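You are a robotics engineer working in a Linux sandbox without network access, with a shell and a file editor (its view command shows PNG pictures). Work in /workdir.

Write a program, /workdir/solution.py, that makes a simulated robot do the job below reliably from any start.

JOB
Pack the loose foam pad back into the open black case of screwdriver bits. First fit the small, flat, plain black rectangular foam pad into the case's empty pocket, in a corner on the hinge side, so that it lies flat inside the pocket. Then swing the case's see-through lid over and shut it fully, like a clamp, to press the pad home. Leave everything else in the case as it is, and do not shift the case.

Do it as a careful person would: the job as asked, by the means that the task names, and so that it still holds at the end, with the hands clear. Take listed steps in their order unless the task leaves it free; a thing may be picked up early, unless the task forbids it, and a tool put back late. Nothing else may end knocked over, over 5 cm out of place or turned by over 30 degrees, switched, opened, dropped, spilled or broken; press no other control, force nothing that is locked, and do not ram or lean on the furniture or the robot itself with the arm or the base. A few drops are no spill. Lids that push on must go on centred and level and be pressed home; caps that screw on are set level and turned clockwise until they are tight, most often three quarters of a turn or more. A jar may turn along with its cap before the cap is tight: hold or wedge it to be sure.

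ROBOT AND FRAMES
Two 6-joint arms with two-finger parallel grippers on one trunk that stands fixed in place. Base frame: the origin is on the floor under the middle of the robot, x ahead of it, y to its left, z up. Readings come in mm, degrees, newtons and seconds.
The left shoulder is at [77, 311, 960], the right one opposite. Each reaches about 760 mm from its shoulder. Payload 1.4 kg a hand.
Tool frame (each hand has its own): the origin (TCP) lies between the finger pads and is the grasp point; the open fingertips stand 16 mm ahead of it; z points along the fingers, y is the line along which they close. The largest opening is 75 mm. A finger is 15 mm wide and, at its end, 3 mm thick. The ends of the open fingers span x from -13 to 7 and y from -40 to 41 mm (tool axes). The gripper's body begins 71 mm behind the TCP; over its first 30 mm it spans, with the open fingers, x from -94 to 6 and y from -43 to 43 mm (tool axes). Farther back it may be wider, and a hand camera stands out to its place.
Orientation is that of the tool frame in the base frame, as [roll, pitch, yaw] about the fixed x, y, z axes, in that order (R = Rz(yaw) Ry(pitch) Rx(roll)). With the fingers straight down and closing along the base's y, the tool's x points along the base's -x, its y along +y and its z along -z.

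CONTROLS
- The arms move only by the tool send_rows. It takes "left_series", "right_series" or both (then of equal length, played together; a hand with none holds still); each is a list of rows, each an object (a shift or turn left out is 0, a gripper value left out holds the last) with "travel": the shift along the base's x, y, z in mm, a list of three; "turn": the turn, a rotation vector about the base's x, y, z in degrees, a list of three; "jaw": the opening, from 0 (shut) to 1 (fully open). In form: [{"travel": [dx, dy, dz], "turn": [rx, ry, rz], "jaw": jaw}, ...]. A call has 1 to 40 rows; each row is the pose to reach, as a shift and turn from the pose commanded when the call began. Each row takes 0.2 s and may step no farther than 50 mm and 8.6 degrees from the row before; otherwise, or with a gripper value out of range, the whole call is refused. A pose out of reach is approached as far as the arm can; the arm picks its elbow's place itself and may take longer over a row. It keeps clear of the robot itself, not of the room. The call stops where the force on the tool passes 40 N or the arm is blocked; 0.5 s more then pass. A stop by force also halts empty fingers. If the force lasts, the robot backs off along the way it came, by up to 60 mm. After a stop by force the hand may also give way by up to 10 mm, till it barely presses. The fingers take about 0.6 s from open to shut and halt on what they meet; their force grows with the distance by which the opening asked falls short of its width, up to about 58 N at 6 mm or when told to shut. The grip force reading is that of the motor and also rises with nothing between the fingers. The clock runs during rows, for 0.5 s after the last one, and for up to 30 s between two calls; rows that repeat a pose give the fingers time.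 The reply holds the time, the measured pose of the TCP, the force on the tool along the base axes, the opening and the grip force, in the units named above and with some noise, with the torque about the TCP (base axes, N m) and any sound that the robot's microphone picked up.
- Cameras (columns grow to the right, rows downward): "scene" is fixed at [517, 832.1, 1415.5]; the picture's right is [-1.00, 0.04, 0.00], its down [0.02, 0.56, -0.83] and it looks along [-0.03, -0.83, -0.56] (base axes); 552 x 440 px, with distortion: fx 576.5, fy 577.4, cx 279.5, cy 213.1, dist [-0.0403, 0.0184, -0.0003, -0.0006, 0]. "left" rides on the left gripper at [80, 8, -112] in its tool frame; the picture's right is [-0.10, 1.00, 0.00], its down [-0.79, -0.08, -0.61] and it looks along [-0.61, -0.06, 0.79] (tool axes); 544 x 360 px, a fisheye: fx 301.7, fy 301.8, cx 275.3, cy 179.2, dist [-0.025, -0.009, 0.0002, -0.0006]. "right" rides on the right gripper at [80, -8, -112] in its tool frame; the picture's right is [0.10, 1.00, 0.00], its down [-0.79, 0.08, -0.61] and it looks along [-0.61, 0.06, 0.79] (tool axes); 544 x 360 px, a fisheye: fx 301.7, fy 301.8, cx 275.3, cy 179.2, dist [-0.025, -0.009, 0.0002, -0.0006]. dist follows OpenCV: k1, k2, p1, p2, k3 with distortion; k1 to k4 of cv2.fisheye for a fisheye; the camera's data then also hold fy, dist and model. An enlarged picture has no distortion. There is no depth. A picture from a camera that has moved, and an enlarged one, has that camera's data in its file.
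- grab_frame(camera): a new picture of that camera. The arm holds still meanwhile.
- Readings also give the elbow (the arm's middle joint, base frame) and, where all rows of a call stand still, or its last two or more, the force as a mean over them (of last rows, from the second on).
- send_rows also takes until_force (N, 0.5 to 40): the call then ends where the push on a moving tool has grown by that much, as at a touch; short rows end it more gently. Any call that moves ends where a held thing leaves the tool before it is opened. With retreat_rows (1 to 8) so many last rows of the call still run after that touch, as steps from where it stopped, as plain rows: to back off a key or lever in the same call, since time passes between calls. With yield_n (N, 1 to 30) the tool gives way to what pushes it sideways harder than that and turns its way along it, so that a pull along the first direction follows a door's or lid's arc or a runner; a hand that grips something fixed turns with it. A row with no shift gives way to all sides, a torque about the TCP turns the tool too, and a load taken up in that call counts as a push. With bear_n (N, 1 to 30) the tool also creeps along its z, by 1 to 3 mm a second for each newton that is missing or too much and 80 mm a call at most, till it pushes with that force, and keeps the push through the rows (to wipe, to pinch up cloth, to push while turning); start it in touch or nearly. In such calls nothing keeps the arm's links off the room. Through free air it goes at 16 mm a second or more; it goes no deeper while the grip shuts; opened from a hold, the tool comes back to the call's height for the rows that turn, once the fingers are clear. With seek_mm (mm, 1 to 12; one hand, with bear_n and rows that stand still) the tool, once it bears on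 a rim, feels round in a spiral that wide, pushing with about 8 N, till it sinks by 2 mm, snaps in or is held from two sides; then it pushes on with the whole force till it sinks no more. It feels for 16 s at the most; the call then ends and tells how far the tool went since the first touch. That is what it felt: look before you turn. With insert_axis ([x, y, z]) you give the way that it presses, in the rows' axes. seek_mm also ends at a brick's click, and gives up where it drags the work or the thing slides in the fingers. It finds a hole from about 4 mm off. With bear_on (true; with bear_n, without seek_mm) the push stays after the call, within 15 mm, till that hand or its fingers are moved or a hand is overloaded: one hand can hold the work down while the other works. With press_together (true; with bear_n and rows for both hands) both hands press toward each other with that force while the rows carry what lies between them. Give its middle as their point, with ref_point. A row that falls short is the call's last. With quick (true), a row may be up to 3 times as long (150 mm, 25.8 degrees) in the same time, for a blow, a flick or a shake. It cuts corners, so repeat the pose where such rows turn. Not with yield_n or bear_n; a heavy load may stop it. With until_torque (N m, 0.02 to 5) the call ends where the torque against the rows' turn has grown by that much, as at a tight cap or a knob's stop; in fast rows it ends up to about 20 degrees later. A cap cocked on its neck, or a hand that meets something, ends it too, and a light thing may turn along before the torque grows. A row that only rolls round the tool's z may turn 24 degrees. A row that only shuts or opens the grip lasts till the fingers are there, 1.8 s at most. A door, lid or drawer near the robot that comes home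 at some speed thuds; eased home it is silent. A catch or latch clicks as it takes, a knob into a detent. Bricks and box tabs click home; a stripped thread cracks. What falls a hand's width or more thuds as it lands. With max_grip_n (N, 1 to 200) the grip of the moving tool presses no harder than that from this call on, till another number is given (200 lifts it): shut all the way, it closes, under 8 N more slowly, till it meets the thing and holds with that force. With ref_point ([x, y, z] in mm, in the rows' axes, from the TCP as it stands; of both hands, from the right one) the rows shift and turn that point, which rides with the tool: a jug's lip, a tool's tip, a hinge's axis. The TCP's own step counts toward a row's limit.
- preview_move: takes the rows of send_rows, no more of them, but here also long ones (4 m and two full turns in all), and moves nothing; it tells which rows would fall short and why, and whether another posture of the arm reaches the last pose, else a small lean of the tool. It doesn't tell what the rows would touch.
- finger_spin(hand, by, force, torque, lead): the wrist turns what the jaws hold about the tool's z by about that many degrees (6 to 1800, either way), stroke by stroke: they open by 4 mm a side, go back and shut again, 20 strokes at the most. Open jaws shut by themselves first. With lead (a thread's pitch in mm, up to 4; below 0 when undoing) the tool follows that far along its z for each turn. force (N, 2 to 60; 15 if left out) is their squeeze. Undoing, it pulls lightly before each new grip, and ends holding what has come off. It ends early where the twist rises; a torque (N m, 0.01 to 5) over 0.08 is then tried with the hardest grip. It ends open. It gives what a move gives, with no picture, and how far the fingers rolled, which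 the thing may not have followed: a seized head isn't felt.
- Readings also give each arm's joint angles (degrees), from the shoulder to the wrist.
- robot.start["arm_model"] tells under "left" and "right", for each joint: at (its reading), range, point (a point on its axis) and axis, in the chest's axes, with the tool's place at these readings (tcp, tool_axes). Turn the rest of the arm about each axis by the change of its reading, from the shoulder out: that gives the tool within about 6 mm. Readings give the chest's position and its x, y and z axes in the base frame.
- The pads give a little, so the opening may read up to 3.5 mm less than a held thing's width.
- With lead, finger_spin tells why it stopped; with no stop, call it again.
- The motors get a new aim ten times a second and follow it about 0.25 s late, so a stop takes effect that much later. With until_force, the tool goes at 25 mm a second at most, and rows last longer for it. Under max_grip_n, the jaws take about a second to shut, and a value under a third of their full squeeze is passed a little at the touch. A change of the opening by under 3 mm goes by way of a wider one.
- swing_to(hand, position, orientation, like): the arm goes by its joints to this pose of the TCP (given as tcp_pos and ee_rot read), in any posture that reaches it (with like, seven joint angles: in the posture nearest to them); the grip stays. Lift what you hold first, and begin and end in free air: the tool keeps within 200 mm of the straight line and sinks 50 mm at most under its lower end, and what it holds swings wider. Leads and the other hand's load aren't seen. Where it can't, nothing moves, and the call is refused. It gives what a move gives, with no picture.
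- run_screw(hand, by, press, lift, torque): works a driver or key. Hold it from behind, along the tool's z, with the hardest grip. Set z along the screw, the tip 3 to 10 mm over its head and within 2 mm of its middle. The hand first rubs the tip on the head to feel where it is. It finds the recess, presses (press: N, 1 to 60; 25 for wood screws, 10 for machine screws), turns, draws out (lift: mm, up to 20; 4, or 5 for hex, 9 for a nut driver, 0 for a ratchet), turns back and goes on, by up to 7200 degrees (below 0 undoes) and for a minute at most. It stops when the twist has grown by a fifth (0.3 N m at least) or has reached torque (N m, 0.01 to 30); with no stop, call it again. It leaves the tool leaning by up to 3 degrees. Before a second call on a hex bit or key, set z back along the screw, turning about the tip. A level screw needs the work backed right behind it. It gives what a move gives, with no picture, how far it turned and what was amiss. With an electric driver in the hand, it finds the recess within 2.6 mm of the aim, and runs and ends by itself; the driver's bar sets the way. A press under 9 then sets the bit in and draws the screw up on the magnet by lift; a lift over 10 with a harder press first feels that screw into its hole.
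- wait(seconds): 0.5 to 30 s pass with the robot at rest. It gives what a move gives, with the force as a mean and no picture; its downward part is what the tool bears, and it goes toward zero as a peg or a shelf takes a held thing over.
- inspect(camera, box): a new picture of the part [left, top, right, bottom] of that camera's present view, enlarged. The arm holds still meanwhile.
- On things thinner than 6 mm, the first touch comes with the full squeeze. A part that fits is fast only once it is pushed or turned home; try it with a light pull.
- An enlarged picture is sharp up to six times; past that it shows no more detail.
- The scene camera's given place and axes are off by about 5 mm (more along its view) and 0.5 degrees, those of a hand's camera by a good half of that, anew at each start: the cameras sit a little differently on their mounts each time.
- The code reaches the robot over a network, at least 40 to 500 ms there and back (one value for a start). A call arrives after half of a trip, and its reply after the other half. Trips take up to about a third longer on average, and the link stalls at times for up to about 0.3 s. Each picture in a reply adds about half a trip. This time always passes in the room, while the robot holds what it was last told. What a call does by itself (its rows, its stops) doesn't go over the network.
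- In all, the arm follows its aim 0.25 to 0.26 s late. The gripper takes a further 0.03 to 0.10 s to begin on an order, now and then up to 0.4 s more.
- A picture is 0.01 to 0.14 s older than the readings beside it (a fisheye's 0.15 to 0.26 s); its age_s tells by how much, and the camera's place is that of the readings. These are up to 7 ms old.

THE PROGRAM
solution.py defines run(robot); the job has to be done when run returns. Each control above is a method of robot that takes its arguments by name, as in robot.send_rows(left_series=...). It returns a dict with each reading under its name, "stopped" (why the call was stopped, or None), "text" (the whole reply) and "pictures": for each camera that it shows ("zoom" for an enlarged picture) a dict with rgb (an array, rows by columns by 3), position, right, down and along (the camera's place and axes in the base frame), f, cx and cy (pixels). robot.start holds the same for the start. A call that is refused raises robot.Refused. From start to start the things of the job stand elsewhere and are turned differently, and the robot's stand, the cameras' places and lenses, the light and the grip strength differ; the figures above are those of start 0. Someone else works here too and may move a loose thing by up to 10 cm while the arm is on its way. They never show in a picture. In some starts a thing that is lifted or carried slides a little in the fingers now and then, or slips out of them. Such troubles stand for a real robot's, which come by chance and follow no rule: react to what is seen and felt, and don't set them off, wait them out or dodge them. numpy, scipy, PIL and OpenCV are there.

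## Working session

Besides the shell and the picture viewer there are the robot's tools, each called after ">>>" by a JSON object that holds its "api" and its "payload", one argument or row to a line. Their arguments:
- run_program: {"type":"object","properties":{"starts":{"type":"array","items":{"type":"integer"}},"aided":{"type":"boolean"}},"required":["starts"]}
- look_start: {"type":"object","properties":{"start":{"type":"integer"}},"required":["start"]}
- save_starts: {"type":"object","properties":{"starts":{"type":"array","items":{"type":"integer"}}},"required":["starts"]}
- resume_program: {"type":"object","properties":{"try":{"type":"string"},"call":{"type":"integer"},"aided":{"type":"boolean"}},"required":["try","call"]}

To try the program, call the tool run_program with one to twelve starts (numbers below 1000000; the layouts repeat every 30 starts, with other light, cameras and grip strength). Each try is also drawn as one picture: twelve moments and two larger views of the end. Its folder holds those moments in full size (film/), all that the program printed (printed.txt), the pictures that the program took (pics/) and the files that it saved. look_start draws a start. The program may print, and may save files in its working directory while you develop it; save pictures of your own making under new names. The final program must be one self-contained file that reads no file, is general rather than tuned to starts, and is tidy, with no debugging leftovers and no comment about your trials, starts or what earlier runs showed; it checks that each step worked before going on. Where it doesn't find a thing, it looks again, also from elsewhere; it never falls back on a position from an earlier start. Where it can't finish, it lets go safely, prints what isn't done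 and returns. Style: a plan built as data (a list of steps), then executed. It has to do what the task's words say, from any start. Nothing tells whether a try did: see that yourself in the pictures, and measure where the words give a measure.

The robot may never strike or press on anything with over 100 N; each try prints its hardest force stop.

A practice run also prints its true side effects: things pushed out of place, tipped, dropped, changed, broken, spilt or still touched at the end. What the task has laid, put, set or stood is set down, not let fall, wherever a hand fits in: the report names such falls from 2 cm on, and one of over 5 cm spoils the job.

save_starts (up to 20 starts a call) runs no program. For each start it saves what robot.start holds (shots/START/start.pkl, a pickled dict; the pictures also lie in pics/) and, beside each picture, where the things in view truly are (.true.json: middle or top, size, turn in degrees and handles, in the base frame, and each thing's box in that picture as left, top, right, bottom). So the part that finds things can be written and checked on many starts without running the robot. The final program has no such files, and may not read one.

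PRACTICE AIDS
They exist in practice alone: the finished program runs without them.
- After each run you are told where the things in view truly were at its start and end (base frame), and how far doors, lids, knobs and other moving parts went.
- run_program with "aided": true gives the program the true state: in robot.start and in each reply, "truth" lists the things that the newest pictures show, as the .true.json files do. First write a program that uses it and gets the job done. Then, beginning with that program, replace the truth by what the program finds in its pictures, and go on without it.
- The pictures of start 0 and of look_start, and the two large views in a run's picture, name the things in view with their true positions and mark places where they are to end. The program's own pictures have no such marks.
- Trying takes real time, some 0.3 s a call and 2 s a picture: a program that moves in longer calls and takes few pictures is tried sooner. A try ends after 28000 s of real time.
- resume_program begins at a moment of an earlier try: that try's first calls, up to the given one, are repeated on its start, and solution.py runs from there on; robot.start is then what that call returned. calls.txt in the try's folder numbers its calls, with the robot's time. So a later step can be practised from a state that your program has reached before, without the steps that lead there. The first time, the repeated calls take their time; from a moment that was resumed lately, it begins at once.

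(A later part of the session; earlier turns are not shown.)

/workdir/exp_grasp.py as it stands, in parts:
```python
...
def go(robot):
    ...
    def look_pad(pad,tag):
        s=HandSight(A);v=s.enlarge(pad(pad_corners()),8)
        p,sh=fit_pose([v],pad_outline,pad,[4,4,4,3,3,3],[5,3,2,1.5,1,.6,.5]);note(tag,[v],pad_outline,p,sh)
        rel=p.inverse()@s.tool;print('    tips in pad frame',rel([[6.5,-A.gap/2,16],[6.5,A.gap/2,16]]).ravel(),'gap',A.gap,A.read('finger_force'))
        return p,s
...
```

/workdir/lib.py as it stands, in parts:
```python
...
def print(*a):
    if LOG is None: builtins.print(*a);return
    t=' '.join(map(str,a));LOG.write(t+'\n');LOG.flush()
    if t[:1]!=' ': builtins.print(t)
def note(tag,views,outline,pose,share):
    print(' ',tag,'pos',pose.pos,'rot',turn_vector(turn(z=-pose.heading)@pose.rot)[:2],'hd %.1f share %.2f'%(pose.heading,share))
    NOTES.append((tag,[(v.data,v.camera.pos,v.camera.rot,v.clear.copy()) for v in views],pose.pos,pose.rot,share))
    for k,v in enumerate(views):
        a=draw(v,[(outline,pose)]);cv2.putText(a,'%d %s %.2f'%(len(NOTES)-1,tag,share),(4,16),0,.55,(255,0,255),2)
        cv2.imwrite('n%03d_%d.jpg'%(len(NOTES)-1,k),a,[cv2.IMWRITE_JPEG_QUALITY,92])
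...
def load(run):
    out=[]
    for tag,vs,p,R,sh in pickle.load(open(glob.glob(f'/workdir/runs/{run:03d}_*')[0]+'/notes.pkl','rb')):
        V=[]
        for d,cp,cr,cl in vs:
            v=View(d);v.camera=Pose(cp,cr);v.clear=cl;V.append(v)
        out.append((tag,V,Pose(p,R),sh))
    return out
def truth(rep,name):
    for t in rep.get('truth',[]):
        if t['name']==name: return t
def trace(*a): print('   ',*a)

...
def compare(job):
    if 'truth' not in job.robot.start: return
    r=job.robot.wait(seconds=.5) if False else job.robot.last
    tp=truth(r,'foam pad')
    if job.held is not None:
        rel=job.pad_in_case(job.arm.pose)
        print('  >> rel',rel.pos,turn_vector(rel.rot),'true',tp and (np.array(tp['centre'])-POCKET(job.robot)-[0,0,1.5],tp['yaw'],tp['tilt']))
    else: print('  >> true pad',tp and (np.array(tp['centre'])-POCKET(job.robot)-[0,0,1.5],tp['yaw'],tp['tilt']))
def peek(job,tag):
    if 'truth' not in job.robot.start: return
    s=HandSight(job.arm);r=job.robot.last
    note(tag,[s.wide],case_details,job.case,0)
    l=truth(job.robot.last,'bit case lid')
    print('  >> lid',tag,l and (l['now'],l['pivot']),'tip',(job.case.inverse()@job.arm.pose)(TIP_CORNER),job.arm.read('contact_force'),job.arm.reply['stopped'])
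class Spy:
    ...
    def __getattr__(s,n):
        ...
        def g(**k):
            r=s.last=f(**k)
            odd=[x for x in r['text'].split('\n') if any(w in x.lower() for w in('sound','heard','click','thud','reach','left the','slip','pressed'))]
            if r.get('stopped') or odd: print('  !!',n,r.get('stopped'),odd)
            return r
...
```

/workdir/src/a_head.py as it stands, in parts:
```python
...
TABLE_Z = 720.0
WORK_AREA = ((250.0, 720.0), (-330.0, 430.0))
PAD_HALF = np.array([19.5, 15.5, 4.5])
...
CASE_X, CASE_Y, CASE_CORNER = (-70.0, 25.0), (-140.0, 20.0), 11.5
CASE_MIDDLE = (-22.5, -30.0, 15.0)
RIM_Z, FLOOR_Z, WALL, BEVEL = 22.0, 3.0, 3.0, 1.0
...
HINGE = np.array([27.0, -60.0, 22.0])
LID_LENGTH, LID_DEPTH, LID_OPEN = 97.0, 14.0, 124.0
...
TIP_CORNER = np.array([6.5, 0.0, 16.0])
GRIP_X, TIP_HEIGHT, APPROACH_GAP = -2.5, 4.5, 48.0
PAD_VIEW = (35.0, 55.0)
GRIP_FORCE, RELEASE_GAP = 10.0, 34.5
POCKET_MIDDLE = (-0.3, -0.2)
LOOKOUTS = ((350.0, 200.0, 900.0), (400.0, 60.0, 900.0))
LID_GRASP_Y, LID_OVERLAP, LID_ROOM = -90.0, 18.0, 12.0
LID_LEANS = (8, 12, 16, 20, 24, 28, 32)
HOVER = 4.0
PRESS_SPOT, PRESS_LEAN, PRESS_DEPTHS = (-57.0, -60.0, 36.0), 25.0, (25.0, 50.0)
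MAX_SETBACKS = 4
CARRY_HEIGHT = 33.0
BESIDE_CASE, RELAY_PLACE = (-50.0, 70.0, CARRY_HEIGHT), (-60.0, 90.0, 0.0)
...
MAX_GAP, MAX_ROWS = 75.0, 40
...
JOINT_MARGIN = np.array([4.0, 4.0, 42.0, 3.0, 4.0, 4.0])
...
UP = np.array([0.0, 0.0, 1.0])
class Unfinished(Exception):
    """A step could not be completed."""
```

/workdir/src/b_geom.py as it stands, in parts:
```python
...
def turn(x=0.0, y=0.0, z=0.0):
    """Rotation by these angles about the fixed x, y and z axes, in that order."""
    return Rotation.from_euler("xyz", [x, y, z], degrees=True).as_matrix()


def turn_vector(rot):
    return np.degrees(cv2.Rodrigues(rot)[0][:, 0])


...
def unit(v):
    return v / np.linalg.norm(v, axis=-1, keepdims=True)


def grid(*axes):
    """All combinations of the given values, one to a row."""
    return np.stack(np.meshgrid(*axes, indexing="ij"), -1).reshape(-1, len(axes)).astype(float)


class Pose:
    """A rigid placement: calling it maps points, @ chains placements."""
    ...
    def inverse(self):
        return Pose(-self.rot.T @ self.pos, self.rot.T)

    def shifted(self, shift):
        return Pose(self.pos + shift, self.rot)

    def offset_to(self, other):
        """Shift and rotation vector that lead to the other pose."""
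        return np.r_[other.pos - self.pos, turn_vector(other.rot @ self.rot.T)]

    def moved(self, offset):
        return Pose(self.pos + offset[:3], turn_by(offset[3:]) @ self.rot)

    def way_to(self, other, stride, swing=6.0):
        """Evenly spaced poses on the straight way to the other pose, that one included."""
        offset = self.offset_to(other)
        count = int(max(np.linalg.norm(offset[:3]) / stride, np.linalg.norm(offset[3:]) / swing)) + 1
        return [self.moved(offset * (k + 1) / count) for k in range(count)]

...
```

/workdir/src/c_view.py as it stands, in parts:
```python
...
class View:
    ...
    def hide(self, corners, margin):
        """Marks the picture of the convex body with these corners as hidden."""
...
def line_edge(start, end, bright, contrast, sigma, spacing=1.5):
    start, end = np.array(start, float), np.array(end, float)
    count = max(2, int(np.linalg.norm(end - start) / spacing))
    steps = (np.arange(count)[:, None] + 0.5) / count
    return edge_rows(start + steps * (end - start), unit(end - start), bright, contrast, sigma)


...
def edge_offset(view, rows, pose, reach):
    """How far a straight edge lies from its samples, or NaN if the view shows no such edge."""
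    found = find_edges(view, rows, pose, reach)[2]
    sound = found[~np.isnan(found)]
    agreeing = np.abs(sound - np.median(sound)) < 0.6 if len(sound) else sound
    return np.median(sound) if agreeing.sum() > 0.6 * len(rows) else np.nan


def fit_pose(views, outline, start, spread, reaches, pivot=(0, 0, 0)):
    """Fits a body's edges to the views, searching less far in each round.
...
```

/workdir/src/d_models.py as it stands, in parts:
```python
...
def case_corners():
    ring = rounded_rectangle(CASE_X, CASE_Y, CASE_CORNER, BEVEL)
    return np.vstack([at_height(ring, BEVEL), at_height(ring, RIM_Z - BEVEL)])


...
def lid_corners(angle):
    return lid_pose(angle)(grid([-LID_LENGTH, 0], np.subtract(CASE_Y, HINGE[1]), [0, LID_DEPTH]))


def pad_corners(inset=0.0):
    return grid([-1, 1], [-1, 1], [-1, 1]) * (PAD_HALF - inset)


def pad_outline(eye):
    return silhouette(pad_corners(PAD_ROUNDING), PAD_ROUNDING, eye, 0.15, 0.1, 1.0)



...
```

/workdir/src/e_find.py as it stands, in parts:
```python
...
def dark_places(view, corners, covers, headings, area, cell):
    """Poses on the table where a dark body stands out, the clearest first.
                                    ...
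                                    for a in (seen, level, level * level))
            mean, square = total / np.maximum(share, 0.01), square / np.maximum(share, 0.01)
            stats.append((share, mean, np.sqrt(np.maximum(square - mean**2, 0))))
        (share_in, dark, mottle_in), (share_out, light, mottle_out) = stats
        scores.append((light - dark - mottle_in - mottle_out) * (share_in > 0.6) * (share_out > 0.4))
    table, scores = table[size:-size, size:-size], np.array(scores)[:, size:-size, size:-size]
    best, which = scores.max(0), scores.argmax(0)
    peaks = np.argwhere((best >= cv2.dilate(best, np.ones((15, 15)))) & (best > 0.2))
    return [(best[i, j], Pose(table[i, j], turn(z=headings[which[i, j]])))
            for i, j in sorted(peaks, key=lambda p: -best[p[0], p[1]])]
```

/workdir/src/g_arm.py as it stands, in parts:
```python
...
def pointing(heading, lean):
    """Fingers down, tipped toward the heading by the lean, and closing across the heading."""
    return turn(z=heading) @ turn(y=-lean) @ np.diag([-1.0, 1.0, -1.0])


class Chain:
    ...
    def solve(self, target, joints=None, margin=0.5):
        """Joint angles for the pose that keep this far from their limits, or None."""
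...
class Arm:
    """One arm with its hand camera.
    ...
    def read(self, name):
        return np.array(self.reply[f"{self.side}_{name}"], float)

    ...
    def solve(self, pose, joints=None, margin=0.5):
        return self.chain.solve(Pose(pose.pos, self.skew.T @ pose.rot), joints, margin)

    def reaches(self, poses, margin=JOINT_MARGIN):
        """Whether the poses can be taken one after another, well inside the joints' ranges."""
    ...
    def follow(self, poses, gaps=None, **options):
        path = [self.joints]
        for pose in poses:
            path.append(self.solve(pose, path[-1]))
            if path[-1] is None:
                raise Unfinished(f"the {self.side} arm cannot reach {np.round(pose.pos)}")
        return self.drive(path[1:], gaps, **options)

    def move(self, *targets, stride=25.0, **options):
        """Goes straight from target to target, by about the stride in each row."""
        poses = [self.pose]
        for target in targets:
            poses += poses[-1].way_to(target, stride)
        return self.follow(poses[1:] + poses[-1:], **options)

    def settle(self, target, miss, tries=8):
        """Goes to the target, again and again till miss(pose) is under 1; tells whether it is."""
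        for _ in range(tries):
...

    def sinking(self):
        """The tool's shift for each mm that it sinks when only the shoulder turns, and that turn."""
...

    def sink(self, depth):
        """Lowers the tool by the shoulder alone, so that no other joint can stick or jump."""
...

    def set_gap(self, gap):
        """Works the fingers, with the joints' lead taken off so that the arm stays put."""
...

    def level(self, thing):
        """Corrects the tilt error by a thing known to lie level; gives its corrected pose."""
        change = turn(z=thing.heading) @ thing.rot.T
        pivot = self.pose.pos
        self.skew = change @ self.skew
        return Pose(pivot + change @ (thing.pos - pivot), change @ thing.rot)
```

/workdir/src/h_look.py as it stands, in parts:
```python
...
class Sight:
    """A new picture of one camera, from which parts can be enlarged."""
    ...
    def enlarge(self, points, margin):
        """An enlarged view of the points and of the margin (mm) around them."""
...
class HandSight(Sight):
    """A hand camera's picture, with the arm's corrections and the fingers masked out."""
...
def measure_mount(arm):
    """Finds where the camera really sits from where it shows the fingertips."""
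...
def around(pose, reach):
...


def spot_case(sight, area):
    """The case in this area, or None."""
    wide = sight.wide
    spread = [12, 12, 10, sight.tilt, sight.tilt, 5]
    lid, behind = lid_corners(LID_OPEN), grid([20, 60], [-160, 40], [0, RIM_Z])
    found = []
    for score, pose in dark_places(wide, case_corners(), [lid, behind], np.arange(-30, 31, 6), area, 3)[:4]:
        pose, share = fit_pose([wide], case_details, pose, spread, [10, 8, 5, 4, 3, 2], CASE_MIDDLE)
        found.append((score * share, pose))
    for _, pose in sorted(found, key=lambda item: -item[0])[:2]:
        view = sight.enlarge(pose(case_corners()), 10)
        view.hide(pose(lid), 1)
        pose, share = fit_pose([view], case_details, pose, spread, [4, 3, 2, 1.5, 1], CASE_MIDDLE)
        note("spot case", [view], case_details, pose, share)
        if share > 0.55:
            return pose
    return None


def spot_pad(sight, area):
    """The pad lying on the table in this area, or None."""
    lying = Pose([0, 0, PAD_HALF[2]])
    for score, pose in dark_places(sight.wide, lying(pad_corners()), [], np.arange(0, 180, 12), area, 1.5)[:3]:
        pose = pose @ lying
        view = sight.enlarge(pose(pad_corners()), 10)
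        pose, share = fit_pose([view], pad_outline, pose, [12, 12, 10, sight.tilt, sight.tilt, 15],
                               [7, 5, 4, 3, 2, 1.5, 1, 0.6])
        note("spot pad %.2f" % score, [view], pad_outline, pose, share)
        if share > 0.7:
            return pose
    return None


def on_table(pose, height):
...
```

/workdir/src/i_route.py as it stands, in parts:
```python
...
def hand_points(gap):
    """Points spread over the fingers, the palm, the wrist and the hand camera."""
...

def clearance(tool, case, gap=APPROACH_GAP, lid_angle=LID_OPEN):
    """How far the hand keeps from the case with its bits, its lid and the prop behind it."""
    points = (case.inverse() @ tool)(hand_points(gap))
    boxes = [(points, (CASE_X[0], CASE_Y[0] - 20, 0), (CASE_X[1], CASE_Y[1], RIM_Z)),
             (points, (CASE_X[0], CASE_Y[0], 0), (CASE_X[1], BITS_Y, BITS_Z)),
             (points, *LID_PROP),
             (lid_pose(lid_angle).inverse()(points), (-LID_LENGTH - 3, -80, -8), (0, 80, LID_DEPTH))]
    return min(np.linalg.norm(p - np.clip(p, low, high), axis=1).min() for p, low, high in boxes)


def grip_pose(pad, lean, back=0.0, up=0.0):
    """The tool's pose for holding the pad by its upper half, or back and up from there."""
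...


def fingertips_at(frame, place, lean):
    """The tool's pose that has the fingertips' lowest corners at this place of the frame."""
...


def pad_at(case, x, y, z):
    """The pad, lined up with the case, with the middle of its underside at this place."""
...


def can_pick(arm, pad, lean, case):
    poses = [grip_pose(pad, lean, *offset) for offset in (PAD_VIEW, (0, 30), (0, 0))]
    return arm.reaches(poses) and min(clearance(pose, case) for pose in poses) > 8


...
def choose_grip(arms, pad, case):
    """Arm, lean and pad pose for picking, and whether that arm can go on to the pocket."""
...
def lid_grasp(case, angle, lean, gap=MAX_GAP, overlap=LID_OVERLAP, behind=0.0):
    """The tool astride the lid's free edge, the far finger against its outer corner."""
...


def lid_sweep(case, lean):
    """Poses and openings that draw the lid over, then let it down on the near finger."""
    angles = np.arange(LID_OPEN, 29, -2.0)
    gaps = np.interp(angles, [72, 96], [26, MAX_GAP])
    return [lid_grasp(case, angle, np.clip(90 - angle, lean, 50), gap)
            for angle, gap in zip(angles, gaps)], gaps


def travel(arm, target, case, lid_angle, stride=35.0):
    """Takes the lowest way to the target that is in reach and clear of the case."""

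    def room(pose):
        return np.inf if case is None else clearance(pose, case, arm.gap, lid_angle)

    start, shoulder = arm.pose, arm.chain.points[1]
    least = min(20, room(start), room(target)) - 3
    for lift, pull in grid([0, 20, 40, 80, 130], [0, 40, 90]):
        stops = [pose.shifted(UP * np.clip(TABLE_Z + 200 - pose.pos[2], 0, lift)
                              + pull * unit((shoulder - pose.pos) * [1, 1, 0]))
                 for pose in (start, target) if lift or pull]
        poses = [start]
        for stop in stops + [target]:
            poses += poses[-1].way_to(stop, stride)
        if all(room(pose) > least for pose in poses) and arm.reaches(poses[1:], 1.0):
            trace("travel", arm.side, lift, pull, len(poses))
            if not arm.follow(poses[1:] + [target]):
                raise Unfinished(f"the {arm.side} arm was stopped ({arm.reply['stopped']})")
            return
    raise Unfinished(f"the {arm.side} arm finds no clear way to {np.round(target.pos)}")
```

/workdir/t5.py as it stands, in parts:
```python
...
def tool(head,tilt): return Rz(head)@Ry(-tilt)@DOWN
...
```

```bash
cd /workdir && python - <<'E'
def sub(f,a,b):
    s=open(f).read();assert a in s,(f,a);open(f,'w').write(s.replace(a,b))
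H='src/h_look.py'
s=open(H).read()
i=s.index('def spot_case');j=s.index('def spot_pad')
s=s[:i]+'''def match_case(sight, guesses):
    """The case, fitted from the best of these guesses, or None."""
    wide, spread = sight.wide, [12, 12, 10, sight.tilt, sight.tilt, 5]
    fits = [fit_pose([wide], case_details, guess, spread, [10, 8, 5, 4, 3, 2, 1.5], CASE_MIDDLE)
            for guess in guesses]
    for pose, _ in sorted(fits, key=lambda fit: -fit[1])[:2]:
        view = sight.enlarge(pose(case_corners()), 10)
        view.hide(pose(lid_corners(LID_OPEN)), 1)
        pose, share = fit_pose([view], case_details, pose, spread, [3, 2, 1.5, 1], CASE_MIDDLE)
        note("spot case", [view], case_details, pose, share)
        if share > 0.55:
            return pose
    return None


def spot_case(sight, area):
    """The open case, somewhere in this area, or None."""
    covers = [lid_corners(LID_OPEN), grid([20, 60], [-160, 40], [0, RIM_Z])]
    places = dark_places(sight.wide, case_corners(), covers, np.arange(-30, 31, 6), area, 3)
    return match_case(sight, places[:4])


'''+s[j:]
s=s.replace("for score, pose in dark_places","for pose in dark_places").replace('"spot pad %.2f" % score','"spot pad"')
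open(H,'w').write(s)
sub('src/e_find.py','''    return [(best[i, j], Pose(table[i, j], turn(z=headings[which[i, j]])))''','''    return [Pose(table[i, j], turn(z=headings[which[i, j]]))''')
sub('src/g_arm.py','''    def level(self, thing):
        """Corrects the tilt error by a thing known to lie level; gives its corrected pose."""
        change = turn(z=thing.heading) @ thing.rot.T''','''    def level(self, thing, heading=None):
        """Corrects the turn error by a thing known to lie level; gives its corrected pose."""
        change = turn(z=thing.heading if heading is None else heading) @ thing.rot.T''')
R='src/i_route.py'
sub(R,'''    angles = np.arange(LID_OPEN, 29, -2.0)
    gaps = np.interp(angles, [72, 96], [26, MAX_GAP])''','''    angles = np.arange(LID_OPEN, LID_LEFT_AT - 1, -2.0)
    gaps = np.interp(angles, [72, 96], [LID_CRADLE_GAP, MAX_GAP])''')
sub(R,'''def clearance(tool, case, gap=APPROACH_GAP, lid_angle=LID_OPEN):
    """How far the hand keeps from the case with its bits, its lid and the prop behind it."""
    points = (case.inverse() @ tool)(hand_points(gap))''','''def clearance(tool, body, case, lid_angle=LID_OPEN):
    """How far the tool's body keeps from the case with its bits, its lid and the prop behind it."""
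    points = (case.inverse() @ tool)(body)''')
sub(R,'''    return arm.reaches(poses) and min(clearance(pose, case) for pose in poses) > 8''','''    hand = hand_points(APPROACH_GAP)
    return all(clearance(pose, hand, case) > 10 for pose in poses) and arm.reaches(poses)''')
sub(R,'''def travel(arm, target, case, lid_angle, stride=35.0):
    """Takes the lowest way to the target that is in reach and clear of the case."""

    def room(pose):
        return np.inf if case is None else clearance(pose, case, arm.gap, lid_angle)

''','''def travel(arm, target, room, stride=35.0):
    """Takes the lowest way to the target that is in reach and has room(pose) enough."""
''')
sub('src/a_head.py','LID_GRASP_Y, LID_OVERLAP, LID_ROOM = -90.0, 18.0, 12.0','LID_GRASP_Y, LID_OVERLAP, LID_ROOM = -75.0, 22.0, 12.0\nLID_CRADLE_GAP, LID_LEFT_AT, LID_VIEW = 36.0, 34.0, (-50.0, -55.0, 45.0)')
sub('src/a_head.py','POCKET_MIDDLE = (-0.3, -0.2)','POCKET_MOUTH, SEATED_Z = np.array([-0.35, 0.15, 23.2]), 13.5')
sub('src/a_head.py','(25.0, 50.0)','(8.0, 20.0, 45.0)')
sub('src/a_head.py','HOVER = 4.0','HOVER = 3.5')
sub('src/a_head.py','MAX_SETBACKS = 4','MAX_SETBACKS = 8')
sub('src/a_head.py','CARRY_HEIGHT = 33.0','CARRY_HEIGHT = 34.0')
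E
cat > src/j_job.py <<'E'
# ---------------------------------------------------------------- what is known

class Job:
    """The arms, and where the things were last seen."""

    def __init__(self, robot):
        self.robot = robot
        self.arms = [Arm(robot, side) for side in ("right", "left")]
        self.arm = None                 # the arm that is out of its rest
        self.case = self.pad = None     # the pad's pose is where it last lay
        self.held = None                # the pad in the tool's frame, while it is gripped
        self.lean, self.direct = 0, False
        self.lid_angle, self.latched = LID_OPEN, False

    def room(self, arm):
        """The clearance of the hand, and of what it holds, as a function of its pose."""
        body = hand_points(arm.gap)
        if arm is self.arm and self.held is not None:
            body = np.vstack([body, self.held(pad_corners())])
        return lambda pose: np.inf if self.case is None else clearance(pose, body, self.case, self.lid_angle)

    def go(self, target, stride=35.0):
        travel(self.arm, target, self.room(self.arm), stride)

    def rise(self, height):
        self.arm.move(self.arm.pose.shifted(height * UP), stride=10)

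    def use(self, arm):
        """Puts this arm to work and sends the other to its rest."""
        for other in self.arms:
            if other is not arm and np.linalg.norm(other.pose.pos - other.rest.pos) > 30:
                travel(other, other.rest, self.room(other))
        self.arm = arm

    def sights(self):
        """Ever new looks over the table: the scene camera's, then those of each hand."""
        yield Sight(self.robot, "scene")
        self.use(None)
        yield Sight(self.robot, "scene")
        for arm in self.arms:
            self.use(arm)
            for place in LOOKOUTS:
                self.go(Pose(np.multiply(place, [1, arm.outward, 1]), pointing(0, 15)))
                yield HandSight(arm)

    def search(self, spot, name):
        for sight in self.sights():
            pose = spot(sight, WORK_AREA)
            if pose is not None:
                return pose
        raise Unfinished(f"no camera shows the {name}")

    def carrying(self, x, y, z):
        """The tool's pose that brings the held pad's underside to this place of the case."""
        return pad_at(self.case, x, y, z) @ self.held.inverse()

    def pad_in_case(self, tool):
        """The held pad's underside in the case's frame, for this pose of the tool."""
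        return self.case.inverse() @ tool @ self.held @ Pose(-PAD_HALF[2] * UP)

    @property
    def overhang(self):
        """How far the held pad reaches below the fingertips."""
        return self.held.inverse()(TIP_CORNER)[2] + PAD_HALF[2]

    @property
    def gripping(self):
        return self.held is not None and abs(self.arm.gap - 2 * PAD_HALF[1]) < 4


def require(condition, trouble):
    if not condition:
        raise Unfinished(trouble)


def track_pad(sight, pad):
    """The pad near where it is expected, against the bare table."""
    view = sight.enlarge(pad(pad_corners()), 8)
    pad, share = fit_pose([view], pad_outline, pad, [4, 4, 4, 3, 3, 3], [6, 4, 3, 2, 1.5, 1, 0.6, 0.5])
    note("track pad", [view], pad_outline, pad, share)
    require(share > 0.7, "the pad is not where it should be")
    return pad


def check_grip(job):
    """Measures how the pad sits in the fingers; gives the picture with the pad masked out."""
    require(job.gripping, "the fingers do not hold the pad")
    sight = HandSight(job.arm)
    pad = track_pad(sight, sight.tool @ job.held)
    job.held = sight.tool.inverse() @ pad
    error = (grip_pose(Pose(), job.lean) @ job.held)
    trace("grip along %.1f height %.1f cant %.1f gap %.1f force %.1f" % (error.pos[0], job.overhang, error.slant, job.arm.gap, job.arm.read("finger_force")))
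    require(abs(error.pos[0]) < 6 and error.slant < 6 and 2.5 < job.overhang < 8.5,
            "the pad sits badly in the fingers")
    sight.covers.append(pad(pad_corners()))
    return sight


def measure_case(job, sight):
    """Finds the case in a hand camera's picture, near where it is thought to be."""
    case = match_case(sight, [job.case.shifted(shift) for shift in grid([0, -11, 11], [0, -11, 11], [0])])
    require(case is not None, "the hand camera does not show the case")
    job.case = job.arm.level(case, job.case.heading)
    trace("case", job.case.pos, "skew", turn_vector(job.arm.skew))


def track_case(job):
    """Measures the case anew from over the pocket, and how far a held pad has slid down."""
    sight = HandSight(job.arm)
    shown = job.case(grid(CASE_X, [-25, CASE_Y[1]], [0, RIM_Z]))
    if job.held is not None:
        require(job.gripping, "the pad has slipped out")
        shown = np.vstack([shown, (sight.tool @ job.held)(pad_corners())])
    views = [sight.wide, sight.enlarge(shown, 3)]
    if job.held is not None:
        if job.pad_in_case(sight.tool).pos[2] > POCKET_MOUTH[2]:
            job.held = job.held @ Pose(pad_slide(views[1], sight.tool @ job.held) * UP)
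        for view in views:
            view.hide((sight.tool @ job.held)(pad_corners()), 1.5)
    case, share = fit_pose(views, case_details, job.case, [3, 3, 3, 2, 2, 2],
                           [4, 3, 2, 1.5, 1, 0.7, 0.7], CASE_MIDDLE)
    note("track case", views, case_details, case, share)
    require(share > 0.6, "the hand camera has lost the case")
    job.case = job.arm.level(case, job.case.heading)
    compare(job)


def pad_slide(view, pad):
    """How far the held pad has moved up or down, by its far edge against the lid."""
    edges = pad_outline(pad.inverse()(view.camera.pos))
    edges = edges[(edges[:, 0] > 0) & (np.abs(edges[:, 1]) < 11)]
    slide = edge_offset(view, edges, pad, 5) / edges[:, 8].mean()
    trace("slide %.2f" % slide)
    return slide if abs(slide) > 0.8 else 0.0


def lid_gap(job):
    """How far the lid's front edge stands over the rim, or NaN if the lid is not down."""
    view = HandSight(job.arm).enlarge(job.case(grid(CASE_X[:1], CASE_Y, [0, RIM_Z])), 15)
    case, share = fit_pose([view], case_front, job.case, [12, 12, 4, 2, 2, 4], [14, 10, 6, 4, 2, 1],
                           (CASE_X[0], HINGE[1], 0))
    note("front", [view], case_front, case, share)
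    require(share > 0.6, "the hand camera does not show the case's front")
    edge = line_edge([CASE_X[0], HINGE[1] - 38, RIM_Z], [CASE_X[0], HINGE[1] + 38, RIM_Z], UP, 0.7, 0.3)
    ray = unit(case(edge[:, :3]).mean(0) - view.camera.pos)
    gap = edge_offset(view, edge, case, 7) / np.hypot(*ray[:2])
    note("lid gap %.1f" % gap, [view], lambda eye: edge, case, share)
    job.case = job.arm.level(case, job.case.heading)
    return gap


def lay_down(job, place):
    """Sets the held pad down on the table."""
    job.go(grip_pose(place, job.lean, up=15), stride=12)
    job.arm.move(grip_pose(place, job.lean, up=job.overhang - TIP_HEIGHT - 1), stride=4)
    job.pad = place


def let_go(job):
    """Frees the hand without dropping anything, and lifts it clear."""
    if job.gripping:
        lay_down(job, job.pad)
        job.arm.set_gap(APPROACH_GAP)
    job.held = None
    if job.arm is not None and job.arm.pose.pos[2] < TABLE_Z + 60:
        job.rise(40)


# ---------------------------------------------------------------- steps

def find_case(job):
    if job.arm is not None:
        withdraw(job)
    job.case = on_table(job.search(spot_case, "case"), 0)


def find_pad(job):
    job.pad = on_table(job.search(spot_pad, "pad"), PAD_HALF[2])


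def reach_for_pad(job):
    """Takes the hand that suits best to the pad, and follows if the pad has been moved."""
    for _ in range(4):
        arm, job.lean, pad, job.direct = choose_grip(job.arms, job.pad, job.case)
        trace("grip", arm.side, job.lean, job.direct)
        job.use(arm)
        job.go(grip_pose(pad, job.lean, *PAD_VIEW))
        arm.set_gap(APPROACH_GAP)
        measure_mount(arm)
        seen = spot_pad(HandSight(arm), around(pad, 130))
        require(seen is not None, "the hand camera does not show the pad")
        seen = arm.level(seen)
        job.pad = seen if seen.rot[:, 0] @ pad.rot[:, 0] > 0 else seen @ Pose(rot=turn(z=180))
        change = pad.offset_to(job.pad)
        if np.linalg.norm(change[:2]) < 30 and abs(change[5]) < 12:
            return
    raise Unfinished("the pad keeps moving")


def grip_pad(job):
    """Grips the pad by its upper half, so that the lower half can enter the pocket."""
    arm = job.arm

    def miss(tool):
        return np.abs(tool.offset_to(grip_pose(job.pad, job.lean)) / [2.5, 2, 0.8, 1.5, 1.5, 2]).max()

    arm.move(grip_pose(job.pad, job.lean, up=18), stride=12)
    measure_mount(arm)
    for _ in range(4):
        job.pad = arm.level(track_pad(HandSight(arm), job.pad))
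        if miss(arm.pose) < 1.2:
            break
        arm.settle(grip_pose(job.pad, job.lean), miss)
    job.case.pos[2] = job.pad.pos[2] - PAD_HALF[2]
    job.held = arm.pose.inverse() @ job.pad
    arm.set_gap(0)
    check_grip(job)


def bring_pad(job):
    """Carries the pad low over the table to beside the case, and measures both from there."""
    require(job.gripping, "the pad has slipped out")
    job.rise(max(0, CARRY_HEIGHT - job.pad_in_case(job.arm.pose).pos[2]))
    require(job.gripping, "the pad has slipped out")
    if not job.direct:
        lay_down(job, pad_at(job.case, *RELAY_PLACE))
        raise Unfinished("the pad needs another grip to reach the pocket")
    job.go(job.carrying(*BESIDE_CASE), stride=12)
    measure_case(job, check_grip(job))


def lower_pad(job):
    """Lines the pad up over the pocket and lowers it till the fingertips are just over the rim."""
    arm = job.arm

    def height(tool):
        return job.pad_in_case(tool).pos[2] - POCKET_MOUTH[2]

    def miss(tool):
        pad = job.pad_in_case(tool)
        landing = pad.pos + height(tool) * job.case.rot.T @ arm.sinking()[0]
        return max(np.abs(landing - POCKET_MOUTH).max() / 0.8,
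                   abs(height(tool) - HOVER) / 2.5, abs(pad.heading) / 1.2)

    for place in ((-20, 35, CARRY_HEIGHT), (0, 0, CARRY_HEIGHT)):
        require(arm.move(job.carrying(*place), stride=8), "the hand was stopped on its way")
        track_case(job)
    for _ in range(4):
        for _ in range(6):
            arm.settle(job.carrying(*POCKET_MOUTH).shifted(-HOVER * arm.sinking()[0]), miss)
            track_case(job)
            trace("miss %.2f" % miss(arm.pose))
            if miss(arm.pose) < 1.3:
                break
        for _ in range(2):
            arm.sink(height(arm.pose) + job.overhang - 0.5)
            track_case(job)
            trace("overhang %.1f sunk %.1f" % (job.overhang, -height(arm.pose)))
            if height(arm.pose) < -1.8:
                return
        arm.sink(-HOVER - 2)
    raise Unfinished("the pad does not enter the pocket")


def release_pad(job):
    job.arm.set_gap(RELEASE_GAP)
    job.held = None
    job.arm.sink(-12)


def seat_pad(job):
    """Touches the pad with the shut fingertips: it lies flat if they get down to its top."""
    arm = job.arm

    def tips_at(height):
        return fingertips_at(job.case, [-2, 0, height], job.lean)

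    arm.move(tips_at(45), stride=8)
    track_case(job)
    arm.set_gap(0)
    arm.move(tips_at(SEATED_Z + 8), tips_at(SEATED_Z - 7), stride=3)
    track_case(job)
    height = (job.case.inverse() @ arm.pose)(TIP_CORNER)[2]
    trace("seat tips at", (job.case.inverse() @ arm.pose)(TIP_CORNER))
    arm.move(tips_at(45), stride=6)
    require(abs(height - SEATED_Z) < 3, "the pad does not lie flat in the pocket")


def swing_lid(job):
    """Draws the lid over its hinge and lets it down on the near finger."""
    let_go(job)
    arm, lean = choose_lid_hand(job.arms, job.case)
    trace("lid", arm.side, lean)
    job.use(arm)
    job.go(lid_entry(job.case, lean)[0].shifted(job.case.rot @ LID_VIEW))
    arm.set_gap(MAX_GAP)
    measure_mount(arm)
    measure_case(job, HandSight(arm))
    sweep, gaps = lid_sweep(job.case, lean)
    require(arm.move(*lid_entry(job.case, lean), stride=10), "the hand was stopped at the lid")
    peek(job, "behind")
    require(arm.move(sweep[0], stride=4) and arm.follow(sweep, gaps), "the lid does not swing")
    peek(job, "swept")
    arm.move(sweep[-1].shifted(job.case.rot @ [-50, 0, 0]), stride=3)
    job.lid_angle, job.latched = 0, "click" in arm.reply["text"]
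    job.rise(30)


def shut_lid(job):
    """Sees that the lid has latched; if not, presses its front edge home, harder each time."""
    arm = job.arm

    def tips_over(height):
        return fingertips_at(job.case, np.add(PRESS_SPOT, height * UP), PRESS_LEAN)

    job.go(tips_over(40))
    arm.set_gap(0)
    gap = lid_gap(job)
    if np.isnan(gap):
        job.lid_angle = LID_OPEN
        raise Unfinished("the lid has not come down")
    for depth in PRESS_DEPTHS:
        if job.latched and gap < 2.5:
            return
        arm.move(tips_over(4 + max(gap, 0)), stride=8)
        arm.move(tips_over(-depth), stride=3)
        peek(job, "pressed")
        arm.follow(tips_over(-depth).way_to(tips_over(40), 8))
        job.latched, gap = True, lid_gap(job)
    require(gap < 2.5, "the lid does not shut fully")


def withdraw(job):
    let_go(job)
    job.use(None)


# ---------------------------------------------------------------- plan

Step = namedtuple("Step", "aim action back_to")

PLAN = [
    Step("find the case", find_case, back_to=find_case),
    Step("find the pad", find_pad, back_to=find_pad),
    Step("reach for the pad", reach_for_pad, back_to=find_case),
    Step("grip the pad", grip_pad, back_to=find_case),
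    Step("bring the pad to the case", bring_pad, back_to=find_case),
    Step("lower the pad into the pocket", lower_pad, back_to=bring_pad),
    Step("let go of the pad", release_pad, back_to=release_pad),
    Step("see that the pad lies flat", seat_pad, back_to=find_case),
    Step("swing the lid over", swing_lid, back_to=swing_lid),
    Step("shut the lid fully", shut_lid, back_to=swing_lid),
    Step("take the hands away", withdraw, back_to=withdraw),
]


def run(robot):
    job = Job(robot)
    actions = [step.action for step in PLAN]
    index = setbacks = 0
    while index < len(PLAN) and setbacks <= MAX_SETBACKS:
        step = PLAN[index]
        trace("==", step.aim)
        try:
            step.action(job)
            index += 1
        except (Unfinished, robot.Refused) as trouble:
            print(f"{step.aim}: {trouble}")
            index, setbacks = actions.index(step.back_to), setbacks + 1
    if index < len(PLAN):
        print("Not done:", "; ".join(step.aim for step in PLAN[index:-1]))
        try:
            withdraw(job)
        except (Unfinished, robot.Refused) as trouble:
            print(f"The hands could not be taken away: {trouble}")
E
python - <<'E'
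def sub(f,a,b):
    s=open(f).read();assert a in s,(f,a);open(f,'w').write(s.replace(a,b))
sub('/workdir/src/i_route.py','''def lid_sweep(''','''def lid_entry(case, lean):
    """Poses over the open lid's edge, and then astride it without touching."""
    return [lid_grasp(case, LID_OPEN, lean, overlap=overlap, behind=LID_ROOM)
            for overlap in (-25, LID_OVERLAP - 3)]


def lid_sweep(''')
sub('/workdir/src/i_route.py','''def travel(''','''def choose_lid_hand(arms, case):
    """The arm and the least lean with which the lid can be swung."""
    for margin in (JOINT_MARGIN, 0.6 * JOINT_MARGIN):
        for arm in arms:
            for lean in LID_LEANS:
                if arm.reaches(lid_entry(case, lean) + lid_sweep(case, lean)[0], margin):
                    return arm, lean
    raise Unfinished("neither hand can reach the lid")


def travel(''')
sub('/workdir/src/a_head.py','(8, 12, 16, 20, 24, 28, 32)','(8, 12, 16, 20, 24, 27, 30)')
sub('/workdir/lib.py',"print('  !!',n,r.get('stopped'),odd)","print('  !!',n,r.get('stopped'),[x for x in odd if 'stopped' not in x],'t',r['t'],[(r[h+'_tcp_pos'],r[h+'_finger_gap']) for h in('left','right') if h+'_series' in k],truth(r,'foam pad'))")
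E
cat > t21.py <<'E'
from lib import *
class R: pass
robot=R();robot.start=pickle.load(open('shots/0/start.pkl','rb'))
arms=[Arm(robot,'right'),Arm(robot,'left')]
for x in (492,542,592):
  for y in (-90,-40,10):
    case=Pose([x+5,y+5,715]);a,l=choose_lid_hand(arms,case)
    P=lid_entry(case,l);v=P[0].shifted(LID_VIEW)
    print(x,y,a.side,l,[int(a.solve(p)[2]) for p in [v]+P+[fingertips_at(case,np.add(PRESS_SPOT,[0,0,40]),25)]],clearance(v,hand_points(75),case))
E
OMP_NUM_THREADS=1 python t21.py
cat > summ.py <<'E'
import sys,glob,re
pat=sys.argv[2] if len(sys.argv)>2 else r'!!|^\w|grip |sunk|seat|lid gap|>> lid|case \[|lid (right|left)|resync'
for d in sorted(glob.glob('runs/%03d_*'%int(sys.argv[1])),key=lambda d:int(d.split('start')[1])):
    out=[]
    for l in open(d+'/log.txt'):
        if re.search(pat,l) and '==' not in l:
            l=re.sub(r'\s+',' ',l.replace('array','')).strip();l=re.sub(r'(lid gap \S+) pos.*',r'\1',l);l=re.sub(r'\] tip.*|\) tip.*','',l)
            l=re.sub(r"!! send_rows None \['heard: click'\].*",'click',l).replace('; the commanded pose is now the measured one','')
            out.append(l[:230])
    print('#',d.split('_')[1],' | '.join(out))
E
```

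```text
492 -90 right 8 [80, 63, 64, 110] 57.34010140362097
492 -40 right 8 [78, 58, 57, 103] 57.34010140362097
492 10 right 8 [74, 48, 46, 93] 57.34010140362097
542 -90 right 12 [69, 46, 43, 96] 58.6645111982096
542 -40 right 16 [76, 52, 47, 88] 59.92991844390288
542 10 right 20 [79, 54, 46, 78] 61.13400734047906
592 -90 right 27 [80, 60, 51, 79] 63.08725405223012
592 -40 right 30 [84, 62, 50, 71] 63.856872713957976
592 10 right 30 [79, 52, 35, 59] 63.856872713957976
```

>>> {"api": "run_program", "payload": {
  "starts": [1,2,3,4,5,6],
  "aided": true
}}

```text
start 1: the program ran to its end; ended at 133 s after 97 calls; force stops 0; side effects: none; picture: runs/021_start1/film.png
truly, at the start (base frame, mm): foam pad middle [486.0, 39.0, 724.0], turned 153.0 degrees; bit case pocket top [542.0, -40.0, 723.0], turned -90.0 degrees; bit case lid middle [607.0, -100.0, 778.0], turned to 123.8 degrees (shut 0.0, open 180.0); blue brush middle [370.0, 563.0, 723.0], turned -82.0 degrees; plastic spudger middle [410.0, 560.0, 722.0], turned -94.0 degrees; alcohol pad middle [490.0, 550.0, 734.0], turned -90.0 degrees; microfibre cloth middle [424.0, 748.0, 721.0]; small opening pick middle [490.0, -39.0, 733.0], turned -90.0 degrees; bit magnetiser middle [497.0, -40.0, 727.0], turned -90.0 degrees; bit case middle [521.0, -110.0, 731.0], turned -90.0 degrees; power adapter middle [625.0, -100.0, 749.0], turned 0.0 degrees
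truly, at the end (base frame, mm): foam pad middle [543.0, -41.0, 727.0], turned 90.0 degrees; bit case pocket top [543.0, -41.0, 723.0], turned -90.0 degrees; bit case lid middle [519.0, -100.0, 753.0], turned to -0.0 degrees (shut 0.0, open 180.0); blue brush middle [370.0, 563.0, 723.0], turned -82.0 degrees; plastic spudger middle [410.0, 560.0, 722.0], turned -94.0 degrees; alcohol pad middle [490.0, 550.0, 734.0], turned -90.0 degrees; flat bit middle [483.0, -171.0, 737.0], turned -90.0 degrees; flat bit middle [483.0, -163.0, 737.0], turned -90.0 degrees; flat bit middle [495.0, -171.0, 737.0], turned -90.0 degrees; square bit middle [483.0, -155.0, 737.0], turned -90.0 degrees; flat bit middle [495.0, -163.0, 737.0], turned -90.0 degrees; flat bit middle [507.0, -171.0, 737.0], turned -90.0 degrees; square bit middle [483.0, -147.0, 737.0], turned -90.0 degrees; square bit middle [495.0, -155.0, 737.0], turned -90.0 degrees; flat bit middle [507.0, -163.0, 737.0], turned -90.0 degrees; flat bit middle [520.0, -171.0, 737.0], turned -90.0 degrees
truly, parts that move: bit case lid turns from 0 (shut) to 180 (open) degrees: 123.8 at the start, -0 to 123.8 on the way, -0 at the end
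grip the pad: the pad is not where it should be

start 2: the program ran to its end; ended at 149 s after 89 calls; force stops 0; side effects: none; picture: runs/021_start2/film.png
truly, at the start (base frame, mm): foam pad middle [555.0, 242.0, 724.0], turned 47.0 degrees; bit case pocket top [542.0, -40.0, 723.0], turned -90.0 degrees; bit case lid middle [607.0, -100.0, 778.0], turned to 123.8 degrees (shut 0.0, open 180.0); square bit middle [483.0, -155.0, 737.0], turned -90.0 degrees; square bit middle [483.0, -147.0, 737.0], turned -90.0 degrees; flat bit middle [483.0, -163.0, 737.0], turned -90.0 degrees; square bit middle [483.0, -139.0, 737.0], turned -90.0 degrees; flat bit middle [483.0, -171.0, 737.0], turned -90.0 degrees; hex bit middle [483.0, -131.0, 737.0], turned -90.0 degrees; hex bit middle [483.0, -123.0, 737.0], turned -90.0 degrees; hex bit middle [483.0, -115.0, 737.0], turned -90.0 degrees; star bit middle [483.0, -107.0, 737.0], turned -90.0 degrees; star bit middle [483.0, -99.0, 737.0], turned -90.0 degrees; square bit middle [495.0, -155.0, 737.0], turned -90.0 degrees; square bit middle [495.0, -147.0, 737.0], turned -90.0 degrees; flat bit middle [495.0, -163.0, 737.0], turned -90.0 degrees
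truly, at the end (base frame, mm): foam pad middle [541.0, -41.0, 727.0], turned 90.0 degrees; bit case pocket top [542.0, -40.0, 723.0], turned -90.0 degrees; bit case lid middle [518.0, -100.0, 753.0], turned to -0.0 degrees (shut 0.0, open 180.0); blue brush middle [370.0, 563.0, 723.0], turned -82.0 degrees; plastic spudger middle [410.0, 560.0, 722.0], turned -94.0 degrees; alcohol pad middle [490.0, 550.0, 734.0], turned -90.0 degrees; flat bit middle [482.0, -171.0, 737.0], turned -90.0 degrees; flat bit middle [482.0, -163.0, 737.0], turned -90.0 degrees; flat bit middle [494.0, -171.0, 737.0], turned -90.0 degrees; square bit middle [482.0, -155.0, 737.0], turned -90.0 degrees; flat bit middle [494.0, -163.0, 737.0], turned -90.0 degrees; flat bit middle [506.0, -171.0, 737.0], turned -90.0 degrees; square bit middle [482.0, -147.0, 737.0], turned -90.0 degrees; square bit middle [494.0, -155.0, 737.0], turned -90.0 degrees; flat bit middle [506.0, -163.0, 737.0], turned -90.0 degrees; flat bit middle [519.0, -171.0, 737.0], turned -90.0 degrees
truly, parts that move: bit case lid turns from 0 (shut) to 180 (open) degrees: 123.8 at the start, -0 to 123.8 on the way, -0 at the end
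reach for the pad: the hand camera does not show the pad

start 3: the program ran to its end; ended at 113 s after 72 calls; force stops 0; side effects: none; picture: runs/021_start3/film.png
truly, at the start (base frame, mm): foam pad middle [485.0, 139.0, 724.0], turned 109.0 degrees; bit case pocket top [492.0, -90.0, 723.0], turned -90.0 degrees; bit case lid middle [557.0, -150.0, 778.0], turned to 123.8 degrees (shut 0.0, open 180.0); plastic spudger middle [360.0, 510.0, 722.0], turned -94.0 degrees; blue brush middle [320.0, 513.0, 723.0], turned -82.0 degrees; alcohol pad middle [440.0, 500.0, 734.0], turned -90.0 degrees; bit case middle [471.0, -160.0, 731.0], turned -90.0 degrees; small opening pick middle [440.0, -89.0, 733.0], turned -90.0 degrees; microfibre cloth middle [374.0, 698.0, 721.0]; bit magnetiser middle [447.0, -90.0, 727.0], turned -90.0 degrees; power adapter middle [575.0, -150.0, 749.0], turned 0.0 degrees; star pillow middle [613.0, 745.0, 755.0]
truly, at the end (base frame, mm): foam pad middle [492.0, -90.0, 727.0], turned 90.0 degrees; bit case pocket top [492.0, -90.0, 723.0], turned -90.0 degrees; bit case lid middle [557.0, -150.0, 778.0], turned to 123.8 degrees (shut 0.0, open 180.0); blue brush middle [320.0, 513.0, 723.0], turned -82.0 degrees; plastic spudger middle [360.0, 510.0, 722.0], turned -94.0 degrees; alcohol pad middle [440.0, 500.0, 734.0], turned -90.0 degrees; flat bit middle [433.0, -221.0, 737.0], turned -90.0 degrees; flat bit middle [433.0, -213.0, 737.0], turned -90.0 degrees; flat bit middle [445.0, -221.0, 737.0], turned -90.0 degrees; square bit middle [433.0, -205.0, 737.0], turned -90.0 degrees; flat bit middle [445.0, -213.0, 737.0], turned -90.0 degrees; flat bit middle [457.0, -221.0, 737.0], turned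 -90.0 degrees; square bit middle [433.0, -197.0, 737.0], turned -90.0 degrees; square bit middle [445.0, -205.0, 737.0], turned -90.0 degrees; flat bit middle [457.0, -213.0, 737.0], turned -90.0 degrees; flat bit middle [470.0, -221.0, 737.0], turned -90.0 degrees
truly, parts that move: bit case lid turns from 0 (shut) to 180 (open) degrees: 123.8 at the start, 123.8 to 123.8 on the way, 123.8 at the end
swing the lid over: neither hand can reach the lid
swing the lid over: neither hand can reach the lid
swing the lid over: neither hand can reach the lid
swing the lid over: neither hand can reach the lid
swing the lid over: neither hand can reach the lid
swing the lid over: neither hand can reach the lid
swing the lid over: neither hand can reach the lid
swing the lid over: neither hand can reach the lid
swing the lid over: neither hand can reach the lid
Not done: swing the lid over; shut the lid fully

start 4: the program ran to its end; ended at 178 s after 136 calls; force stops 0; side effects: none; picture: runs/021_start4/film.png
truly, at the start (base frame, mm): foam pad middle [510.0, 196.0, 724.0], turned -148.0 degrees; bit case pocket top [592.0, -40.0, 723.0], turned -90.0 degrees; bit case lid middle [657.0, -100.0, 778.0], turned to 123.8 degrees (shut 0.0, open 180.0); flat bit middle [533.0, -171.0, 737.0], turned -90.0 degrees; square bit middle [533.0, -139.0, 737.0], turned -90.0 degrees; flat bit middle [557.0, -163.0, 737.0], turned -90.0 degrees; blue brush middle [420.0, 563.0, 723.0], turned -82.0 degrees; square bit middle [582.0, -147.0, 737.0], turned -90.0 degrees; bit case middle [571.0, -110.0, 731.0], turned -90.0 degrees; flat bit middle [594.0, -163.0, 737.0], turned -90.0 degrees; small opening pick middle [540.0, -39.0, 733.0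], turned -90.0 degrees; plastic spudger middle [460.0, 560.0, 722.0], turned -94.0 degrees; hex bit middle [594.0, -131.0, 737.0], turned -90.0 degrees; flat bit middle [606.0, -163.0, 737.0], turned -90.0 degrees; bit magnetiser middle [547.0, -40.0, 727.0], turned -90.0 degrees; square bit middle [606.0, -147.0, 737.0], turned -90.0 degrees
truly, at the end (base frame, mm): foam pad middle [592.0, -39.0, 727.0], turned -91.0 degrees; bit case pocket top [592.0, -39.0, 723.0], turned -90.0 degrees; bit case lid middle [569.0, -99.0, 753.0], turned to -0.0 degrees (shut 0.0, open 180.0); blue brush middle [420.0, 563.0, 723.0], turned -82.0 degrees; plastic spudger middle [460.0, 560.0, 722.0], turned -94.0 degrees; alcohol pad middle [540.0, 550.0, 734.0], turned -90.0 degrees; flat bit middle [533.0, -170.0, 737.0], turned -90.0 degrees; flat bit middle [533.0, -162.0, 737.0], turned -90.0 degrees; flat bit middle [545.0, -170.0, 737.0], turned -90.0 degrees; square bit middle [533.0, -154.0, 737.0], turned -90.0 degrees; flat bit middle [545.0, -162.0, 737.0], turned -90.0 degrees; square bit middle [533.0, -146.0, 737.0], turned -90.0 degrees; flat bit middle [557.0, -170.0, 737.0], turned -90.0 degrees; square bit middle [545.0, -154.0, 737.0], turned -90.0 degrees; square bit middle [533.0, -138.0, 737.0], turned -90.0 degrees; flat bit middle [557.0, -162.0, 737.0], turned -90.0 degrees
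truly, parts that move: bit case lid turns from 0 (shut) to 180 (open) degrees: 123.8 at the start, -0 to 124 on the way, -0 at the end
bring the pad to the case: the pad needs another grip to reach the pocket

start 5: the program ran to its end; ended at 107 s after 80 calls; force stops 0; side effects: none; picture: runs/021_start5/film.png
truly, at the start (base frame, mm): foam pad middle [521.0, -6.0, 724.0], turned -123.0 degrees; bit case pocket top [542.0, -90.0, 723.0], turned -90.0 degrees; bit case lid middle [607.0, -150.0, 778.0], turned to 123.8 degrees (shut 0.0, open 180.0); blue brush middle [370.0, 513.0, 723.0], turned -82.0 degrees; plastic spudger middle [410.0, 510.0, 722.0], turned -94.0 degrees; bit case middle [521.0, -160.0, 731.0], turned -90.0 degrees; small opening pick middle [490.0, -89.0, 733.0], turned -90.0 degrees; bit magnetiser middle [497.0, -90.0, 727.0], turned -90.0 degrees; alcohol pad middle [490.0, 500.0, 734.0], turned -90.0 degrees; power adapter middle [625.0, -150.0, 749.0], turned 0.0 degrees; microfibre cloth middle [424.0, 698.0, 721.0]
truly, at the end (base frame, mm): foam pad middle [542.0, -90.0, 727.0], turned -90.0 degrees; bit case pocket top [543.0, -89.0, 723.0], turned -90.0 degrees; bit case lid middle [519.0, -149.0, 753.0], turned to -0.0 degrees (shut 0.0, open 180.0); blue brush middle [370.0, 513.0, 723.0], turned -82.0 degrees; plastic spudger middle [410.0, 510.0, 722.0], turned -94.0 degrees; alcohol pad middle [490.0, 500.0, 734.0], turned -90.0 degrees; flat bit middle [483.0, -220.0, 737.0], turned -90.0 degrees; flat bit middle [483.0, -212.0, 737.0], turned -90.0 degrees; flat bit middle [495.0, -220.0, 737.0], turned -90.0 degrees; square bit middle [483.0, -204.0, 737.0], turned -90.0 degrees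; flat bit middle [495.0, -212.0, 737.0], turned -90.0 degrees; square bit middle [483.0, -196.0, 737.0], turned -90.0 degrees; flat bit middle [507.0, -220.0, 737.0], turned -90.0 degrees; square bit middle [495.0, -204.0, 737.0], turned -90.0 degrees; square bit middle [483.0, -188.0, 737.0], turned -90.0 degrees; flat bit middle [508.0, -212.0, 737.0], turned -90.0 degrees
truly, parts that move: bit case lid turns from 0 (shut) to 180 (open) degrees: 123.8 at the start, -0 to 123.8 on the way, -0 at the end

start 6: the program ran to its end; ended at 125 s after 83 calls; force stops 0; side effects: none; picture: runs/021_start6/film.png
truly, at the start (base frame, mm): foam pad middle [514.0, 245.0, 724.0], turned 20.0 degrees; bit case pocket top [542.0, 10.0, 723.0], turned -90.0 degrees; bit case lid middle [607.0, -50.0, 778.0], turned to 123.8 degrees (shut 0.0, open 180.0); flat bit middle [483.0, -121.0, 737.0], turned -90.0 degrees; flat bit middle [483.0, -113.0, 737.0], turned -90.0 degrees; square bit middle [483.0, -97.0, 737.0], turned -90.0 degrees; flat bit middle [495.0, -121.0, 737.0], turned -90.0 degrees; flat bit middle [495.0, -113.0, 737.0], turned -90.0 degrees; square bit middle [495.0, -105.0, 737.0], turned -90.0 degrees; flat bit middle [508.0, -121.0, 737.0], turned -90.0 degrees; flat bit middle [507.0, -113.0, 737.0], turned -90.0 degrees; square bit middle [507.0, -105.0, 737.0], turned -90.0 degrees; square bit middle [507.0, -97.0, 737.0], turned -90.0 degrees; square bit middle [508.0, -89.0, 737.0], turned -90.0 degrees; flat bit middle [520.0, -121.0, 737.0], turned -90.0 degrees; hex bit middle [508.0, -73.0, 737.0], turned -90.0 degrees
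truly, at the end (base frame, mm): foam pad middle [541.0, 10.0, 727.0], turned 90.0 degrees; bit case pocket top [542.0, 10.0, 723.0], turned -90.0 degrees; bit case lid middle [518.0, -50.0, 753.0], turned to -0.0 degrees (shut 0.0, open 180.0); blue brush middle [370.0, 613.0, 723.0], turned -82.0 degrees; plastic spudger middle [410.0, 610.0, 722.0], turned -94.0 degrees; alcohol pad middle [490.0, 600.0, 734.0], turned -90.0 degrees; flat bit middle [483.0, -121.0, 737.0], turned -90.0 degrees; flat bit middle [483.0, -113.0, 737.0], turned -90.0 degrees; flat bit middle [495.0, -121.0, 737.0], turned -90.0 degrees; flat bit middle [495.0, -113.0, 737.0], turned -90.0 degrees; square bit middle [483.0, -105.0, 737.0], turned -90.0 degrees; flat bit middle [507.0, -121.0, 737.0], turned -90.0 degrees; solid state drive middle [470.0, -700.0, 727.0], turned -92.0 degrees; laptop battery middle [380.0, -740.0, 728.0], turned -89.0 degrees; square bit middle [495.0, -105.0, 737.0], turned -90.0 degrees; square bit middle [483.0, -97.0, 737.0], turned -90.0 degrees
truly, parts that move: bit case lid turns from 0 (shut) to 180 (open) degrees: 123.8 at the start, -0 to 124 on the way, -0 at the end
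```

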